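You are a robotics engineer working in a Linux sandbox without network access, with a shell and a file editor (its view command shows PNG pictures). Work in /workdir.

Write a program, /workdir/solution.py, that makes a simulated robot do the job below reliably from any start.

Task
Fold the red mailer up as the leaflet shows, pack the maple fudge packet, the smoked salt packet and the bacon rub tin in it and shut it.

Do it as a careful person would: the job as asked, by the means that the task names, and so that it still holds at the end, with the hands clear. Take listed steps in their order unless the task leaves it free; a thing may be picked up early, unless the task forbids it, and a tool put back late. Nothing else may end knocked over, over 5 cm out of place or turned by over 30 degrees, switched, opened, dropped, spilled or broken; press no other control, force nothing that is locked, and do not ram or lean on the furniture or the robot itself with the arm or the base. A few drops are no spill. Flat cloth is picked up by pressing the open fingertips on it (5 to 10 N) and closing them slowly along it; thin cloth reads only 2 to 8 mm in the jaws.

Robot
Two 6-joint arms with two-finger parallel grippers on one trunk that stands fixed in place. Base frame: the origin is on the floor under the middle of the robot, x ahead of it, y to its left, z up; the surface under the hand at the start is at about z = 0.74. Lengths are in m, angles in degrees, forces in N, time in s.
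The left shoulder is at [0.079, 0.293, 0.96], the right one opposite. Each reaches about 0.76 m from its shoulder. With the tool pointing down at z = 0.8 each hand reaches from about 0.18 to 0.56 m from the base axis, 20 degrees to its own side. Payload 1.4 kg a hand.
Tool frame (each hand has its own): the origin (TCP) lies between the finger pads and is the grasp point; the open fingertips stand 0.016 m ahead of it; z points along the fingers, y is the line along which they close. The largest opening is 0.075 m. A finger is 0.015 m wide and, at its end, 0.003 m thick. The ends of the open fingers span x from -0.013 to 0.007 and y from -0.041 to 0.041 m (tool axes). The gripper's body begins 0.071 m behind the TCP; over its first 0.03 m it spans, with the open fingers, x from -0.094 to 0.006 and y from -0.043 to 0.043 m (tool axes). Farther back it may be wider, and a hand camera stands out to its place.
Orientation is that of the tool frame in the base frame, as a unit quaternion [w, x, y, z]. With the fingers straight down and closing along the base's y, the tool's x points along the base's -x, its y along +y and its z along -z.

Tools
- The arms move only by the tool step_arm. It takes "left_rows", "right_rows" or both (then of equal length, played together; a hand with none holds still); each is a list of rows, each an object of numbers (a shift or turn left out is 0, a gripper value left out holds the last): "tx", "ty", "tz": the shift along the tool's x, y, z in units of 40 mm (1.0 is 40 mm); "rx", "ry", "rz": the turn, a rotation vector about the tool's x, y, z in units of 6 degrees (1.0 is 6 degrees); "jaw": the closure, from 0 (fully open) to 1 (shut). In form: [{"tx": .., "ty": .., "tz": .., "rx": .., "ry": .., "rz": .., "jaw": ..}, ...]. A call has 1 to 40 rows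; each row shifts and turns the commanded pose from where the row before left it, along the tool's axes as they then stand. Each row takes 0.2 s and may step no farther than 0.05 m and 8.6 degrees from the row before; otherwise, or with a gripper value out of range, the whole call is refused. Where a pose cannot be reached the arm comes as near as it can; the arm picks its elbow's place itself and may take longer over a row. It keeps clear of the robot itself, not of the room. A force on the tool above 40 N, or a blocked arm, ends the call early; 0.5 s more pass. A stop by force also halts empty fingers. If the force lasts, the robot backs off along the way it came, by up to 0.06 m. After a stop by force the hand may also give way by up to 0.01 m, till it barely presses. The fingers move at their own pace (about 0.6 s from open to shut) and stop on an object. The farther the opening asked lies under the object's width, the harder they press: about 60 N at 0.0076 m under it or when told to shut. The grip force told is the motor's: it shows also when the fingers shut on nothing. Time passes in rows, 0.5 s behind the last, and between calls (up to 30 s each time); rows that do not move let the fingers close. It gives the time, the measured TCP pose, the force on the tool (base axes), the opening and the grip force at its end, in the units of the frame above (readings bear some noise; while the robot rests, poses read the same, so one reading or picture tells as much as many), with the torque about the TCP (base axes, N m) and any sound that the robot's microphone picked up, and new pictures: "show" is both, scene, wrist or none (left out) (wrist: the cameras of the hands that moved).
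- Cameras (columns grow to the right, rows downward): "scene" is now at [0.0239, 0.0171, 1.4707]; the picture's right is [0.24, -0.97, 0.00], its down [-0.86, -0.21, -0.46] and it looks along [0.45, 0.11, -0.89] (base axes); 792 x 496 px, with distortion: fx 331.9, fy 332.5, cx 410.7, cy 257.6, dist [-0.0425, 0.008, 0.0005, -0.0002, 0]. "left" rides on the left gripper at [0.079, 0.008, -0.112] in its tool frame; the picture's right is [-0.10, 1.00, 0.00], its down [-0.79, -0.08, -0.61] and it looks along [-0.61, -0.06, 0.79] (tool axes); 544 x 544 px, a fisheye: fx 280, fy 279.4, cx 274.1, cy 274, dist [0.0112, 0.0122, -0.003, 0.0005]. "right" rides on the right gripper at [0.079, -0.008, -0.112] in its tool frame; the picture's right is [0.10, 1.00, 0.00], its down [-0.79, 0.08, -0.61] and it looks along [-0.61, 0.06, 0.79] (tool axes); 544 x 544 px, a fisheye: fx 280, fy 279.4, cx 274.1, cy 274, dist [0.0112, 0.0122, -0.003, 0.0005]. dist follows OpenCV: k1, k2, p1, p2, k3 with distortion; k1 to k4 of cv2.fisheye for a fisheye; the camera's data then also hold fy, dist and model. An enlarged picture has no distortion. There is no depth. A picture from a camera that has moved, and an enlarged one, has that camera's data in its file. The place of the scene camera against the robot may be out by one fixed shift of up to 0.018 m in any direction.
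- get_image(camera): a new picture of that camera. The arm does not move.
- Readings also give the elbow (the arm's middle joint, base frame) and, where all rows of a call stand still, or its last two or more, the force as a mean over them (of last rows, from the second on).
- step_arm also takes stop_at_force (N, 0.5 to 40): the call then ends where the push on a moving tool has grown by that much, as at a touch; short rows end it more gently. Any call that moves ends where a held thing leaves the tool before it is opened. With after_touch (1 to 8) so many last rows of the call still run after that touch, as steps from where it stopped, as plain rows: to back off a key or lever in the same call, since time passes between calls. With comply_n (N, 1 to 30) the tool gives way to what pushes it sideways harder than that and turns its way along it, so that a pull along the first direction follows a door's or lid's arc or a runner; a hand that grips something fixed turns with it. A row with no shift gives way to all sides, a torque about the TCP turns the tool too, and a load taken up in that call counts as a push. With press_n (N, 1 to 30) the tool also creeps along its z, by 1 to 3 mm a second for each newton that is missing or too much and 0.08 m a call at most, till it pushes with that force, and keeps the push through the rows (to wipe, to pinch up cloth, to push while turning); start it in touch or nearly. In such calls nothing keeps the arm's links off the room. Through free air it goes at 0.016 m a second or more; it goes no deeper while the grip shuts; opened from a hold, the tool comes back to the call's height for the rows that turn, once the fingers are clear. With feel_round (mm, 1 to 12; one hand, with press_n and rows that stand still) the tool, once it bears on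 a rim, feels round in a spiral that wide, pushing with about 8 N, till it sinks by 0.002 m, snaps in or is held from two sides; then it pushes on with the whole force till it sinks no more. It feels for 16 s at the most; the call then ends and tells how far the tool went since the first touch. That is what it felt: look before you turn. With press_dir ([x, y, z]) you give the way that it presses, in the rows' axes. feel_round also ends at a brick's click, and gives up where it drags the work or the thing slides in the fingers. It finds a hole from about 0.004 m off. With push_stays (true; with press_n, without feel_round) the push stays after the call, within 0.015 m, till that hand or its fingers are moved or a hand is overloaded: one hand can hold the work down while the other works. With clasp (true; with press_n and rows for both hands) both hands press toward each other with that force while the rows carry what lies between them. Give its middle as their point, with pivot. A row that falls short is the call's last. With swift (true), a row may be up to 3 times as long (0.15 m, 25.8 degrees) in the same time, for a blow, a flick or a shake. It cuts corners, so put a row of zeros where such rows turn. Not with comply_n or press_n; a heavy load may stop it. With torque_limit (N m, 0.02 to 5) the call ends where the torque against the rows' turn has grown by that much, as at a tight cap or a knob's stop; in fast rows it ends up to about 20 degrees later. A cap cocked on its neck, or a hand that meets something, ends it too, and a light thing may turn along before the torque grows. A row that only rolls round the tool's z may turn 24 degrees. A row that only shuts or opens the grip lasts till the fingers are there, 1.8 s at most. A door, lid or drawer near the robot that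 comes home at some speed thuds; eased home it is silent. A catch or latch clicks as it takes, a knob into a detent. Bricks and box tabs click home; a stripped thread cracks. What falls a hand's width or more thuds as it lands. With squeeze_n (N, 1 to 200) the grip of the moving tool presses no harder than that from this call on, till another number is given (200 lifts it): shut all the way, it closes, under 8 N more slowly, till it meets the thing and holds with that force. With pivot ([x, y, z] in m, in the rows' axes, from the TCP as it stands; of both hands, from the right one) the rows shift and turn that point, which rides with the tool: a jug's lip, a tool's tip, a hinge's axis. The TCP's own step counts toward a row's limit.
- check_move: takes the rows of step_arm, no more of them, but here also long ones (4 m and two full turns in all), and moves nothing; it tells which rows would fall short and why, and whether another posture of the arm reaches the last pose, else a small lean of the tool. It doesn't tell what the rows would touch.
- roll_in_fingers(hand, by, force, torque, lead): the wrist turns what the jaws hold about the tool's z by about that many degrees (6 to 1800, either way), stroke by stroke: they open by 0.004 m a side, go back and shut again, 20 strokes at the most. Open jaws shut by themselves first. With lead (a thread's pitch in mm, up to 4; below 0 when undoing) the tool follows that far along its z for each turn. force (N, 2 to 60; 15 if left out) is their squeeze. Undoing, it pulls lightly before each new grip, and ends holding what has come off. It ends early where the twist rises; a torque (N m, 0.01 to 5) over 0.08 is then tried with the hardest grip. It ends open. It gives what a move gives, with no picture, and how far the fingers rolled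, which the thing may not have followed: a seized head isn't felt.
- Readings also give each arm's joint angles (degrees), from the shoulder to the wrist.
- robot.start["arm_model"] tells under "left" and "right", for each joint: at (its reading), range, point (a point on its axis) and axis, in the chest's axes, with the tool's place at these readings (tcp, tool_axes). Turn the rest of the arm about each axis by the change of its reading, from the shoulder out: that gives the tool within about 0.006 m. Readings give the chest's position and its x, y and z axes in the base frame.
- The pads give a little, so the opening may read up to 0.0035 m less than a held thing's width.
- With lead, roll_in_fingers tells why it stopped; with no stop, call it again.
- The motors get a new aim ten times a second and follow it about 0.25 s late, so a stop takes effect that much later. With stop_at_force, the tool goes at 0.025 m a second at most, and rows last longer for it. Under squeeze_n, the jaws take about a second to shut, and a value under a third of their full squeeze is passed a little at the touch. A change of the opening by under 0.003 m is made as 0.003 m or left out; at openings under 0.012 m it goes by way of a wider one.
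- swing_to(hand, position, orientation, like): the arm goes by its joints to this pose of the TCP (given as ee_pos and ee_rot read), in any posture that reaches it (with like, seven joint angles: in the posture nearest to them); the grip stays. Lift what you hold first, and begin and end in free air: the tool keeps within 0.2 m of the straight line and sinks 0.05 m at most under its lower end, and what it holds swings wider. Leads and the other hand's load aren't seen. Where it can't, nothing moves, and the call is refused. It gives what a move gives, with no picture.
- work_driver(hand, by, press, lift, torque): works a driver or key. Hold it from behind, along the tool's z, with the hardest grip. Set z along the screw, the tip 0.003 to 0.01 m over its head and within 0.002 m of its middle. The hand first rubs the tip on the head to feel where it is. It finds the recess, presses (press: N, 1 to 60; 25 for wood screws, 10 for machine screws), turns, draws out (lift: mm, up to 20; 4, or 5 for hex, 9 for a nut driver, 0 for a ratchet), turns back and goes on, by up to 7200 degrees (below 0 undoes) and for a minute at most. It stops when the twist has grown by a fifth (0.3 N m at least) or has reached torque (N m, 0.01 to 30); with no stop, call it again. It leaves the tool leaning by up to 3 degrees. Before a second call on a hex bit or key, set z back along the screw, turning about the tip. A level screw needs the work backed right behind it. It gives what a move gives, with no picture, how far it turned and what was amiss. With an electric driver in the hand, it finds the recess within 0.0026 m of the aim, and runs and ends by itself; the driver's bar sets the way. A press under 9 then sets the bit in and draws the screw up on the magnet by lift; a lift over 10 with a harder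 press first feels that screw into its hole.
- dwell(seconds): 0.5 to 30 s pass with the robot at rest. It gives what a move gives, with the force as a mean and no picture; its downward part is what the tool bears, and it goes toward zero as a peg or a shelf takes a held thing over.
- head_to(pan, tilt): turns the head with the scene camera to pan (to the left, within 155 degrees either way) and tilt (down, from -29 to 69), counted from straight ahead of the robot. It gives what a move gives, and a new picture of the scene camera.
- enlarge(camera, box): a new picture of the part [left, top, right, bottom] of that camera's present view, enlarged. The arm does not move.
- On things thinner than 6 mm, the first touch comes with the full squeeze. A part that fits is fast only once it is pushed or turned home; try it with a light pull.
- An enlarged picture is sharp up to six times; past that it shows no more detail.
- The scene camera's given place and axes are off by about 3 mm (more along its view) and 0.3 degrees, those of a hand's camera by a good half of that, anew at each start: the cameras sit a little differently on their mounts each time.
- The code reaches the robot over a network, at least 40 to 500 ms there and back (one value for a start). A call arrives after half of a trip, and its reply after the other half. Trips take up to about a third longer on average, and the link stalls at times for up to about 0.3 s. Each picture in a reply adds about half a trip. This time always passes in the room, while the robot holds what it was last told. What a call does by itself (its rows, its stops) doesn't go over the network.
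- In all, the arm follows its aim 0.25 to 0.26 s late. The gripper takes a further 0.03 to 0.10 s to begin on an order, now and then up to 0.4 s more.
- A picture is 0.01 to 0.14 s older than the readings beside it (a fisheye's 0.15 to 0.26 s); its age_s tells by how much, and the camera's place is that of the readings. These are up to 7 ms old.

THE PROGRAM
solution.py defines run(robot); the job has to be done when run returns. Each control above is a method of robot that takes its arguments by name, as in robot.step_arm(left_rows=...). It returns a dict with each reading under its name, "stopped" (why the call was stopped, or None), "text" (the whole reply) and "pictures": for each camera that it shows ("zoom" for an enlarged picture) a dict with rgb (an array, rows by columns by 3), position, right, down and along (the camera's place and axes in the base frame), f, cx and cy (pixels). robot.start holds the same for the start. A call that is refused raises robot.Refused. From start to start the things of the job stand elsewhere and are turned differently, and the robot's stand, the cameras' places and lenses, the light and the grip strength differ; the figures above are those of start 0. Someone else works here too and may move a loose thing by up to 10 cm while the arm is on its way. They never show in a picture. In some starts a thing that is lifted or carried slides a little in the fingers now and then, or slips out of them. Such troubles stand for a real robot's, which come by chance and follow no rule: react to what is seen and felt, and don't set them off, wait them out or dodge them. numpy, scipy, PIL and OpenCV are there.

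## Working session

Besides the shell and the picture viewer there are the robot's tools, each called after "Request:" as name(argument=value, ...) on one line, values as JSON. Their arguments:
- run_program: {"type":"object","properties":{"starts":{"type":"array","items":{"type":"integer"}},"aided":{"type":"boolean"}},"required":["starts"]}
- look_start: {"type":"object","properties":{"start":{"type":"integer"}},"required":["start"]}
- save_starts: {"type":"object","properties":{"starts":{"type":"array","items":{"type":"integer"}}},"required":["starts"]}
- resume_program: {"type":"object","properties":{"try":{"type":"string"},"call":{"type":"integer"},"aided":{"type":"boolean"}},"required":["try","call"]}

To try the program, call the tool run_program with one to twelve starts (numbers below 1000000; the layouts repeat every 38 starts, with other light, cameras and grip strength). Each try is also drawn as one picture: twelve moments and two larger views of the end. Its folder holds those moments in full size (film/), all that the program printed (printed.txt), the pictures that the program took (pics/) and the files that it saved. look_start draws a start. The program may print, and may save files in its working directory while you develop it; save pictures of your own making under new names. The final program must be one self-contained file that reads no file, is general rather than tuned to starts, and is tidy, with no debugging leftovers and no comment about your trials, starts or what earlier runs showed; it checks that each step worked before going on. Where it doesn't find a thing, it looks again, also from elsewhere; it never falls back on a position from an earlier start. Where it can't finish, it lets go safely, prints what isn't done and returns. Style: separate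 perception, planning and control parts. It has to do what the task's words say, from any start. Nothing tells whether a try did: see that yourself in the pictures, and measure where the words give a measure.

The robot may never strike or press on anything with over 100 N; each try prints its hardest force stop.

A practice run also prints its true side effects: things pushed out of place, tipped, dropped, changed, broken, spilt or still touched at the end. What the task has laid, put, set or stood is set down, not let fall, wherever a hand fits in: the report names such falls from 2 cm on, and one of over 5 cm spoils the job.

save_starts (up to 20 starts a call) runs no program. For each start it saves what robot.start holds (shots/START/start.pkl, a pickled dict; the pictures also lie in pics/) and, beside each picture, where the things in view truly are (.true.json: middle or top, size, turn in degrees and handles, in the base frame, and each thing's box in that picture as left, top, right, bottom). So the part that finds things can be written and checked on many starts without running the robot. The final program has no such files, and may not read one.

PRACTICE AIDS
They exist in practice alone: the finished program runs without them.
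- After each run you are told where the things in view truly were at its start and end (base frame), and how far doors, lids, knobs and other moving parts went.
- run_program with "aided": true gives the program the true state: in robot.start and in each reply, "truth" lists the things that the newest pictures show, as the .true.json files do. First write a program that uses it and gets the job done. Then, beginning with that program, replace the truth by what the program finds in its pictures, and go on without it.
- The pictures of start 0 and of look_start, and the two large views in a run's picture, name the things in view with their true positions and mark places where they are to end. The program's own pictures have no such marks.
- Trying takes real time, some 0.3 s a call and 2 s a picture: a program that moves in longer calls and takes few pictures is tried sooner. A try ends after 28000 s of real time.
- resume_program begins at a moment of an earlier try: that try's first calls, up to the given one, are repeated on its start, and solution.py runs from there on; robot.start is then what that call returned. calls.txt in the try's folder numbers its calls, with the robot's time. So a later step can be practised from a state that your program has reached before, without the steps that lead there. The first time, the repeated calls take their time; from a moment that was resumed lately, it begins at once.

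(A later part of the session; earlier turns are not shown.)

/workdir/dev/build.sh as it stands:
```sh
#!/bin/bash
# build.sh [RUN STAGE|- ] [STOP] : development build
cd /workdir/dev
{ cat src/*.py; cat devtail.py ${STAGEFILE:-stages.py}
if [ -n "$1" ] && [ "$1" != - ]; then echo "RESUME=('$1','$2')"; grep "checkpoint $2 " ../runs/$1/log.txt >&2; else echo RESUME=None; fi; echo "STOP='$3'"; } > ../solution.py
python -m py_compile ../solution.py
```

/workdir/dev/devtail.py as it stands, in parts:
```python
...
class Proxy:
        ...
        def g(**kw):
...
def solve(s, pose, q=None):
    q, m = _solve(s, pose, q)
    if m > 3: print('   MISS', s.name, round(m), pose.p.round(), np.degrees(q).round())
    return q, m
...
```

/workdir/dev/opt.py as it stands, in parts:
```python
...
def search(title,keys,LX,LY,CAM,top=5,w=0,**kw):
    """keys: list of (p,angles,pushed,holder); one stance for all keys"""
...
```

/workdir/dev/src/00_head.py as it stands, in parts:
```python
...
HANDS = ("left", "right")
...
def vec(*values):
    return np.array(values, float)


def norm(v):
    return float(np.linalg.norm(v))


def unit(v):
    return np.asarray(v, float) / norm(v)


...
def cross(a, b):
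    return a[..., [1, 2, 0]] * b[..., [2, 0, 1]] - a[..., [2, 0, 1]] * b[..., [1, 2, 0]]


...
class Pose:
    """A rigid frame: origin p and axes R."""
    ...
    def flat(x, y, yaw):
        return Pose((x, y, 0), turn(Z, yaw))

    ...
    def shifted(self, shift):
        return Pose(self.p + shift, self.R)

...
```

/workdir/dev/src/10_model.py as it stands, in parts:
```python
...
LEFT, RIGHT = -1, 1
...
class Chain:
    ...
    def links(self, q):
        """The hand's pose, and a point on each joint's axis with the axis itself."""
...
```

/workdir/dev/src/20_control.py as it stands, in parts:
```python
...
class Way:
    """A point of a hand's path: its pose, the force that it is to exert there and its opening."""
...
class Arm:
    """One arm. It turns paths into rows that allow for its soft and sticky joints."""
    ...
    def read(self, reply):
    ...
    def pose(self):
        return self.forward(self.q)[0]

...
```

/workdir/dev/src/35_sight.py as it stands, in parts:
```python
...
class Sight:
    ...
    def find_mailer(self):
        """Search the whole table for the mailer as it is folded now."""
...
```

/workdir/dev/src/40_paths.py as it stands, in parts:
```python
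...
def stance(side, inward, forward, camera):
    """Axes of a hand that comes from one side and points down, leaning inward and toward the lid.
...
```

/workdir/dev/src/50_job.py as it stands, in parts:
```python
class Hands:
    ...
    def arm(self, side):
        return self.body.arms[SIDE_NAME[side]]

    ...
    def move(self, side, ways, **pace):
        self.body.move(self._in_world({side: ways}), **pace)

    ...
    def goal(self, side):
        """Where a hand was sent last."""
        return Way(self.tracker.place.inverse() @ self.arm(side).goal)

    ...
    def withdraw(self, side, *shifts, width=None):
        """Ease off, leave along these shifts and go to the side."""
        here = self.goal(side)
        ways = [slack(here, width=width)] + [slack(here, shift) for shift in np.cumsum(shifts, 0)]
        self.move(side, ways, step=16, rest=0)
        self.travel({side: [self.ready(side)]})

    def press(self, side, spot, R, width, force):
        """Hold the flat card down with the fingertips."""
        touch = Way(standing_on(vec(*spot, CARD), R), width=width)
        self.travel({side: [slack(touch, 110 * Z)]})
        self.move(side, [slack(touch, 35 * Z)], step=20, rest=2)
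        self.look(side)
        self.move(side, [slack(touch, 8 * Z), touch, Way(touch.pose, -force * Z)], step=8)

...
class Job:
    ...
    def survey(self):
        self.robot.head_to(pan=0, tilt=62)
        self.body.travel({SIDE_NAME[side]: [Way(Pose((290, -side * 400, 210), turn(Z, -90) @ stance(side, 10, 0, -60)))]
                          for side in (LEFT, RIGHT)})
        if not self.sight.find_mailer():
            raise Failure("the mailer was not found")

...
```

```bash
cd /workdir; cat > dev/d2.py <<'E'
exec(open('/workdir/dev/base.py').read())
import re
o,s=pickle.load(open('runs/018_start22/probe.pkl','rb'));A={h:Arm(h,s) for h in HANDS};box=Pose.flat(370,0,-90)
def parts(ch,q,w):
    T,P,Ax=ch.links(q);L=lambda a,b:np.linspace(a,b,15)
    return {'tip':T(L(vec(0,0,0),vec(0,0,-60))),'body':T(L(vec(-10,0,-100),vec(-80,0,-100))),'mot':T(L(vec(-44,0,-110),vec(-44,0,-180))),'wr':T(L(vec(-44,0,-180),vec(-44,0,-256))),'cam':T(L(vec(80,0,-135),vec(90,0,-135))),'fore':L(P[2],P[3])}
rows=[]
for pl,path,w,w2,t in o:
    m=re.search(r'right hand would fall short: .*?\(row (\d+): (.*?); short by ([\d.]+) m and ([\d.]+)',t)
    if 'left hand' in t: continue
    if m and int(m[1])==2: continue
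    p=Pose(*path[int(m[1])-2]).shifted(box.R@X*float(m[3])*1000) if m else Pose(*path[-1])
    a=parts(A['left'].chain,A['left'].solve(Pose(*pl))[0],w);b=parts(A['right'].chain,A['right'].solve(p)[0],w2)
    D={}
    for i in a:
        for j in b: k='-'.join(sorted((i,j)));D[k]=min(D.get(k,999),cKDTree(a[i]).query(b[j])[0].min())
    rows.append((bool(m),D))
print(len(rows),sum(r[0] for r in rows))
for k in rows[0][1]: print(k,np.sort([round(r[1][k]) for r in rows])[[0,1,2,4,8,12,16,24,32,48,64]])
E
OMP_NUM_THREADS=1 python dev/d2.py
```

```text
248 170
tip-tip [ 2  5  6  7 10 14 16 23 28 40 50]
body-tip [ 6 16 22 28 34 36 41 45 48 55 62]
mot-tip [34 35 40 45 49 52 53 61 67 75 81]
tip-wr [ 91  99 104 105 107 109 113 118 124 129 134]
cam-tip [ 40  48  48  52  59  64  67  82  85  98 107]
fore-tip [145 146 147 157 160 164 166 171 175 183 191]
body-body [ 8  9 14 18 22 27 32 37 42 54 58]
body-mot [19 20 27 28 35 39 41 50 53 62 70]
body-wr [55 60 61 63 67 70 75 77 81 84 92]
body-cam [ 9 17 18 25 29 40 42 51 58 79 89]
body-fore [ 75  85  91  95  99 104 106 114 118 123 130]
mot-mot [49 51 51 58 63 68 70 74 78 88 91]
mot-wr [ 91  96  97  98 101 102 103 108 109 113 116]
cam-mot [ 12  26  27  31  40  49  53  68  78  91 105]
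fore-mot [110 112 117 123 126 131 131 135 137 141 145]
wr-wr [113 117 119 123 126 128 128 131 134 136 139]
cam-wr [ 40  41  53  59  69  79  91  98 113 128 140]
fore-wr [ 75  93  97 115 127 131 135 139 141 145 148]
cam-cam [ 60  66  83  98 104 110 113 122 127 144 160]
cam-fore [ 79  99 101 113 122 132 137 148 158 169 182]
fore-fore [ 70  80  90 116 130 139 145 149 154 161 166]
```

```bash
cd /workdir; cat > dev/d2.py <<'E'
exec(open('/workdir/dev/base.py').read())
import re
o,s=pickle.load(open('runs/018_start22/probe.pkl','rb'));A={h:Arm(h,s) for h in HANDS};box=Pose.flat(370,0,-90)
G=np.array([(x,0,z) for x in range(-88,89,22) for z in range(-220,1,20)],float)
names=[tuple(g[[0,2]].astype(int).tolist()) for g in G]+[f'w{k}' for k in range(-20,101,20)]+[f'f{k}' for k in range(0,261,30)]
def pts(ch,q):
    T,P,Ax=ch.links(q);u=unit(np.cross(Ax[3],Ax[4]));u*=np.sign(u@(P[4]-P[3]));f=unit(P[2]-P[3])
    return np.vstack([T(G),P[3]+np.outer(np.arange(-20,101,20),u),P[3]+np.outer(np.arange(0,261,30),f)])
D=[];hit=[]
for pl,path,w,w2,t in o:
    m=re.search(r'right hand would fall short: .*?\(row (\d+): (.*?); short by ([\d.]+) m and ([\d.]+)',t)
    if 'left hand' in t or m and int(m[1])==2: continue
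    p=Pose(*path[int(m[1])-2]).shifted(box.R@X*float(m[3])*1000) if m else Pose(*path[-1])
    a=pts(A['left'].chain,A['left'].solve(Pose(*pl))[0]);b=pts(A['right'].chain,A['right'].solve(p)[0])
    d=np.linalg.norm(a[:,None]-b[None],axis=2);D.append(np.minimum(d,d.T));hit.append(bool(m))
D=np.array(D);hit=np.array(hit);lo=np.sort(D,0)[1];left=hit.copy()
for it in range(10):
    c=(D[left]<lo+9).sum(0);i,j=np.unravel_index(c.argmax(),c.shape);print(names[i],names[j],'edge',lo[i,j].round(),'explains',c[i,j],'of',left.sum());left&=~(D[:,i,j]<lo[i,j]+9)
ql=np.radians([25.1, 66.3, 64.1, 49.8, 48.3, -9.9]);qr=np.radians([52.8, 29.1, 105.9, 38.1, 93.4, -20.5])
a=pts(A['left'].chain,ql);b=pts(A['right'].chain,qr);d=np.linalg.norm(a[:,None]-b[None],axis=2)-lo;i,j=np.unravel_index(d.argmin(),d.shape);print(names[i],names[j],d.min(),lo[i,j])
E
OMP_NUM_THREADS=1 python dev/d2.py
```

```text
(-88, -140) (-44, -200) edge 82.0 explains 30 of 170
(-66, -220) (-44, -100) edge 120.0 explains 21 of 140
(-66, -220) w0 edge 125.0 explains 17 of 119
(-88, -200) (-22, -40) edge 119.0 explains 10 of 102
(-44, -220) (-22, -160) edge 130.0 explains 9 of 92
(-88, -60) (-88, 0) edge 18.0 explains 8 of 83
(-88, -200) f60 edge 101.0 explains 7 of 75
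(-88, -180) (66, -120) edge 60.0 explains 6 of 68
(-44, 0) (-22, -20) edge 18.0 explains 6 of 62
(-88, -100) (-66, -40) edge 21.0 explains 5 of 56
f210 (-88, -180) 9.265858065265348 140.65903511067557
```

```bash
cd /workdir; ls runs/017_start22/film; python -c "
import cv2,glob
f=sorted(glob.glob('runs/017_start22/film/*'));im=cv2.imread(f[-1]);print(im.shape);h,w=im.shape[:2];cv2.imwrite('view/a.png',cv2.resize(im[int(h*.1):int(h*.8),int(w*.15):int(w*.85)],None,fx=1.8,fy=1.8))"
```

```text
00_0s.png
01_5s.png
02_10s.png
03_24s.png
04_29s.png
05_35s.png
06_40s.png
07_45s.png
08_51s.png
09_63s.png
10_68s.png
11_71s.png
(400, 640, 3)
```

View /workdir/view/a.png

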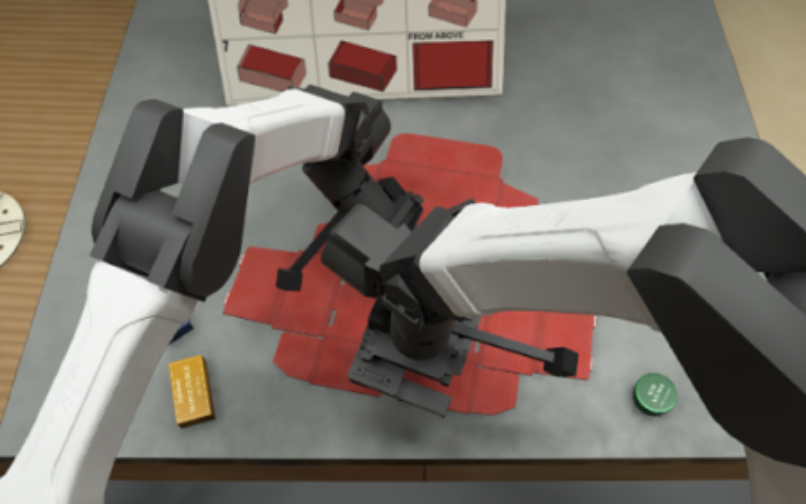

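```bash
cd /workdir; python - <<'E'
s=open('dev/d2.py').read()
s=s.replace("+[f'f{k}' for k in range(0,261,30)]","+[f'f{k}' for k in range(0,261,30)]+[f'y{k},{j}' for k in range(-100,101,20) for j in (40,70)]+[f'p{k}' for k in range(-60,61,20)]")
s=s.replace("np.arange(0,261,30),f)])","np.arange(0,261,30),f),[P[3]+j*u+k*Ax[4] for k in range(-100,101,20) for j in (40,70)],P[3]+np.outer(np.arange(-60,61,20),Ax[3])])")
s+="\nT,P,Ax=A['right'].chain.links(qr);print(P,Ax,T.p)"
open('dev/d2.py','w').write(s)
E
OMP_NUM_THREADS=1 python dev/d2.py
```

```text
(-88, -140) (-44, -200) edge 82.0 explains 30 of 170
w0 y-40,70 edge 104.0 explains 22 of 140
(-66, -220) (-44, -100) edge 120.0 explains 18 of 118
y-80,70 y80,70 edge 52.0 explains 15 of 100
(-66, -160) y100,70 edge 51.0 explains 12 of 85
(-88, -200) (-22, -40) edge 119.0 explains 10 of 73
(-44, -180) (0, -140) edge 100.0 explains 7 of 63
(-88, -100) y80,70 edge 45.0 explains 6 of 56
f30 y-60,70 edge 84.0 explains 6 of 50
(-88, -220) (66, -160) edge 74.0 explains 5 of 44
f180 y-100,70 6.843797927027154 85.06989520296412
[[  60.1 -300.   179.2]
 [  72.2 -284.   220.1]
 [ 149.8 -181.7  450.8]
 [ 280.1   -9.9  320. ]
 [ 309.1   28.4  251.3]
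 [ 289.7   -0.7  211.5]] [[ 0.   0.   1. ]
 [-0.8  0.6  0. ]
 [-0.8  0.6  0. ]
 [-0.8  0.6  0. ]
 [-0.6 -0.8 -0.1]
 [ 0.1  0.1 -1. ]] [294.7 -33.9  61.8]
```

```bash
cd /workdir/dev
cat > x1.py <<'E'
def s_x(J):
    J.survey(); H=J.hands
    for side,spot,R,F,d in ((RIGHT,(40,20),stance(RIGHT,5,0,-45),6,vec(0,-1,0)),(RIGHT,(40,20),stance(RIGHT,5,0,-45),14,vec(1,0,0)),(RIGHT,(40,20),stance(RIGHT,25,0,-45),10,vec(-1,0,0)),(RIGHT,(190,0),stance(RIGHT,5,0,-45),8,vec(0,1,0))):
        H.press(side,spot,R,0,F); g=H.goal(side).pose; p0=H.arm(side).pose.p; m0=vec(*J.robot.truth['red mailer']['centre'])*1000
        print('F',F,'sensed',H.arm(side).sensed_force)
        for s in (15,30,45,60):
            H.move(side,[Way(g.shifted(d*s),-F*Z)],step=8)
            m=J.robot.truth['red mailer'];print(s,'hand',H.arm(side).pose.p-p0,'blank',vec(*m['centre'])*1000-m0,m['yaw'],'sensed',H.arm(side).sensed_force)
        for f in (F*.6,F*.3,0):
            H.move(side,[Way(g.shifted(d*s),-f*Z)],step=8)
            m=J.robot.truth['red mailer'];print(' f',round(f),'hand',H.arm(side).pose.p-p0,'blank',vec(*m['centre'])*1000-m0,m['yaw'],'sensed',H.arm(side).sensed_force)
        H.withdraw(side,40*Z,60*Z); J.sight.find_mailer()
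STAGES=[s_x]
E
STAGEFILE=x1.py ./build.sh
```

```text
(no output)
```

Request:
run_program(starts=[34], aided=true)

```text
start 34: the program ran to its end; ended at 90 s after 64 calls; force stops 0; side effects: none; picture: runs/019_start34/film.png
truly, at the start (base frame, m): red mailer middle [0.429, -0.013, 0.741], turned -76.0 degrees; maple fudge packet middle [0.623, 0.214, 0.749], turned -144.0 degrees; red mailer inside top [0.433, -0.012, 0.743], turned -76.0 degrees; smoked salt packet middle [0.537, 0.332, 0.749], turned 117.0 degrees; bacon rub tin middle [0.362, -0.271, 0.749], turned -15.0 degrees; red mailer left front ear middle [0.315, 0.082, 0.741], turned to -0.0 degrees (shut 90.0, open 0.0); red mailer left inner wall middle [0.379, 0.18, 0.741], turned to 0.0 degrees (shut 90.0, open 0.0); red mailer left wall top middle [0.388, 0.147, 0.741], turned to 0.0 degrees (shut 90.0, open 0.0); red mailer left outer wall middle [0.396, 0.113, 0.741], turned to -0.0 degrees (shut 90.0, open 0.0); red mailer front wall middle [0.344, -0.035, 0.741], turned to 0.0 degrees (shut 90.0, open 0.0); red mailer right front ear middle [0.375, -0.151, 0.741], turned to -0.0 degrees (shut 90.0, open 0.0); red mailer left back ear middle [0.483, 0.125, 0.741], turned to 0.0 degrees (shut 90.0, open 0.0); red mailer right outer wall middle [0.461, -0.139, 0.741], turned to -0.0 degrees (shut 90.0, open 0.0); red mailer right wall top middle [0.47, -0.172, 0.741], turned to 0.0 degrees (shut 90.0, open 0.0); red mailer back wall middle [0.514, 0.009, 0.741], turned to -0.0 degrees (shut 90.0, open 0.0); red mailer left lid wing middle [0.57, 0.138, 0.741], turned to 0.0 degrees (shut 90.0, open 0.0)
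truly, at the end (base frame, m): red mailer middle [0.436, -0.014, 0.742], turned -72.0 degrees; maple fudge packet middle [0.623, 0.214, 0.749], turned -144.0 degrees; red mailer inside top [0.44, -0.013, 0.743], turned -72.0 degrees; smoked salt packet middle [0.537, 0.332, 0.749], turned 117.0 degrees; bacon rub tin middle [0.362, -0.271, 0.749], turned -15.0 degrees; red mailer right inner wall middle [0.498, -0.204, 0.742], turned to 0.1 degrees (shut 90.0, open 0.0); red mailer right wall top middle [0.487, -0.171, 0.741], turned to -0.0 degrees (shut 90.0, open 0.0); red mailer right front ear middle [0.391, -0.155, 0.742], turned to 0.0 degrees (shut 90.0, open 0.0); red mailer right outer wall middle [0.477, -0.138, 0.742], turned to -0.0 degrees (shut 90.0, open 0.0); red mailer right back ear middle [0.556, -0.102, 0.742], turned to 0.2 degrees (shut 90.0, open 0.0); red mailer front wall middle [0.353, -0.042, 0.742], turned to 0.1 degrees (shut 90.0, open 0.0); copper coil middle [0.329, 0.619, 0.757], turned -90.0 degrees; coil rest middle [0.329, 0.619, 0.747], turned -90.0 degrees; red mailer right lid wing middle [0.637, -0.065, 0.742], turned to 0.1 degrees (shut 90.0, open 0.0); red mailer back wall middle [0.52, 0.013, 0.742], turned to -0.0 degrees (shut 90.0, open 0.0); red mailer left inner wall middle [0.375, 0.175, 0.742], turned to 0.0 degrees (shut 90.0, open 0.0)
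truly, parts that move: red mailer left front ear turns from 90 (shut) to 0 (open) degrees: -0 at the start, -0 to -0 on the way, 0 at the end; red mailer left inner wall turns from 90 (shut) to 0 (open) degrees: 0 at the start, 0 to 0 on the way, 0 at the end; red mailer left wall top turns from 90 (shut) to 0 (open) degrees: 0 at the start, 0 to 0 on the way, 0 at the end; red mailer left outer wall turns from 90 (shut) to 0 (open) degrees: -0 at the start, -0 to 0.1 on the way, 0 at the end; red mailer front wall turns from 90 (shut) to 0 (open) degrees: 0 at the start, 0 to 0.1 on the way, 0.1 at the end; red mailer right front ear turns from 90 (shut) to 0 (open) degrees: -0 at the start, -0 to -0 on the way, 0 at the end; red mailer left back ear turns from 90 (shut) to 0 (open) degrees: 0 at the start, 0 to 0 on the way, 0 at the end; red mailer right outer wall turns from 90 (shut) to 0 (open) degrees: -0 at the start, -0 to 0.2 on the way, -0 at the end
```

```bash
cd /workdir; cat runs/019*/log.txt | cut -c1-200
```

```text
F 6 sensed [ 6.4  4.7 11.8]
15 hand [-0.   0.2  1.2] blank [0. 0. 0.] -76.0 sensed [10.8  5.9  4.2]
30 hand [-4.8 -0.5  1.2] blank [-2.  0.  0.] -76.0 sensed [11.2  3.8  3.8]
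45 hand [-17.6  -3.7   1.2] blank [-8. -2.  0.] -76.0 sensed [10.   4.5  3.6]
60 hand [-31.   -6.8   1.2] blank [-14.  -3.   0.] -76.0 sensed [10.   4.7  4. ]
 f 4 hand [-32.8  -7.6   1.5] blank [-15.  -4.   0.] -77.0 sensed [8.  3.4 0.7]
 f 2 hand [-39.8 -11.4   1.5] blank [-16.  -4.   0.] -77.0 sensed [9.  5.2 0.2]
 f 0 hand [-46.6 -15.7   2.1] blank [-16.  -4.   0.] -77.0 sensed [ 4.1  1.6 -1.9]
F 14 sensed [ 0.   1.2 20.1]
15 hand [ 1.8 -1.1  0.6] blank [0. 0. 0.] -77.0 sensed [ 5.3  7.1 12.1]
30 hand [ 2.1 -2.1  1.1] blank [0. 0. 0.] -77.0 sensed [ 4.   9.6 12. ]
45 hand [ 2.7 -2.9  1.3] blank [0. 0. 0.] -77.0 sensed [ 3.8 10.5 12.5]
60 hand [  7.2 -11.5   1.4] blank [ 3. -6.  0.] -76.0 sensed [ 1.5  8.9 11.1]
 f 8 hand [ 11.4 -19.1   2. ] blank [  5. -10.   1.] -76.0 sensed [0.  5.6 6.5]
 f 4 hand [ 17.1 -31.    2.3] blank [  8. -17.   0.] -76.0 sensed [3.9 5.2 1.4]
 f 0 hand [ 23.  -45.9   2.6] blank [  9. -21.   0.] -76.0 sensed [6.3 4.6 0.4]
F 10 sensed [ 1.3  0.1 12.9]
15 hand [0.  1.7 0.1] blank [0. 0. 0.] -76.0 sensed [-6.5 -5.6 14. ]
30 hand [-0.3  2.8  0.1] blank [0. 0. 0.] -76.0 sensed [-8.4 -9.  14.6]
45 hand [-0.7  3.5 -0.1] blank [0. 0. 0.] -76.0 sensed [ -6.6 -12.3  15.8]
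60 hand [-1.1 11.2 -0.4] blank [0. 4. 0.] -76.0 sensed [ -5.4 -11.7  15.8]
 f 6 hand [-1.  17.4  0.5] blank [-1.  8.  0.] -76.0 sensed [-2.8 -8.6 11.2]
 f 3 hand [-2.5 32.9  1.5] blank [-1. 17.  1.] -76.0 sensed [-5.6 -7.8  7. ]
 f 0 hand [-4.5 54.6  2.6] blank [-2. 21.  0.] -76.0 sensed [-7.  -4.5  3.1]
F 8 sensed [-0.8  0.6 13.4]
15 hand [ 0.9  0.1 -0.2] blank [0. 0. 0.] -76.0 sensed [-11.5  -2.4  11. ]
30 hand [ 1.2 -0.4  0.2] blank [0. 0. 0.] -76.0 sensed [-13.   -3.   10.4]
45 hand [4.1 0.3 0.3] blank [2. 0. 0.] -76.0 sensed [-15.7  -3.9  10.3]
60 hand [19.   4.2  0.2] blank [9. 2. 0.] -74.0 sensed [-18.2  -3.3  10.9]
 f 5 hand [20.9  4.5  0.7] blank [9. 2. 0.] -74.0 sensed [-13.   -2.3   7.8]
 f 2 hand [29.5  6.8  1.1] blank [13.  2.  0.] -73.0 sensed [-8.9 -2.6  6.4]
 f 0 hand [34.4  7.6  1.4] blank [15.  3.  0.] -73.0 sensed [-8.4 -2.3  4.2]
   MISS right 14 [ 536. -187.   88.] [ 16.  71.  25.  86.  86. -44.]
   MISS right 4 [ 536. -187.  103.] [ 16.  74.  15.  86.  86. -44.]
=== checkpoint s_x call 64
[64 88s] end:  | true [436, -14, 742] -72.0 0 est [449. -13.] -72.0 
```

```bash
cd /workdir; ls dev dev/src runs; wc -l dev/src/*.py dev/*.py
```

```text
dev:
base.py
build.sh
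ctl0.py
d1.py
d2.py
devtail.py
e1.py
e2.py
e3.py
fit0.py
g1.py
geo.py
geom.py
k1.py
k2.py
k3.py
k4.py
lib0.py
mk0.sh
old
opt.py
rect.py
res.pkl
sheet.py
src
stages.py
summ.py
top.py
v1.py
v2.py
x1.py

dev/src:
00_head.py
10_model.py
20_control.py
30_vision.py
35_sight.py
40_paths.py
50_job.py

runs:
003_start0
004_start0
005_start17
006_start17
006_start29
007_start17
008_start17
009_start17
010_start17
011_start131
011_start17
011_start55
011_start93
012_start131
012_start17
012_start55
012_start93
013_start131
013_start17
013_start55
013_start93
014_start17
014_start55
014_start93
015_start17
015_start55
016_start1
016_start22
016_start34
017_start22
018_start22
019_start34
  132 dev/src/00_head.py
  139 dev/src/10_model.py
  183 dev/src/20_control.py
  283 dev/src/30_vision.py
  106 dev/src/35_sight.py
   67 dev/src/40_paths.py
  151 dev/src/50_job.py
   30 dev/base.py
   99 dev/ctl0.py
    5 dev/d1.py
   21 dev/d2.py
   76 dev/devtail.py
   26 dev/e1.py
   13 dev/e2.py
   21 dev/e3.py
   39 dev/fit0.py
   12 dev/g1.py
   13 dev/geo.py
   61 dev/geom.py
   43 dev/k1.py
   25 dev/k2.py
   14 dev/k3.py
   22 dev/k4.py
   51 dev/lib0.py
   29 dev/opt.py
   15 dev/rect.py
   12 dev/sheet.py
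   19 dev/stages.py
    8 dev/summ.py
   12 dev/top.py
   54 dev/v1.py
   27 dev/v2.py
   13 dev/x1.py
 1821 total
```

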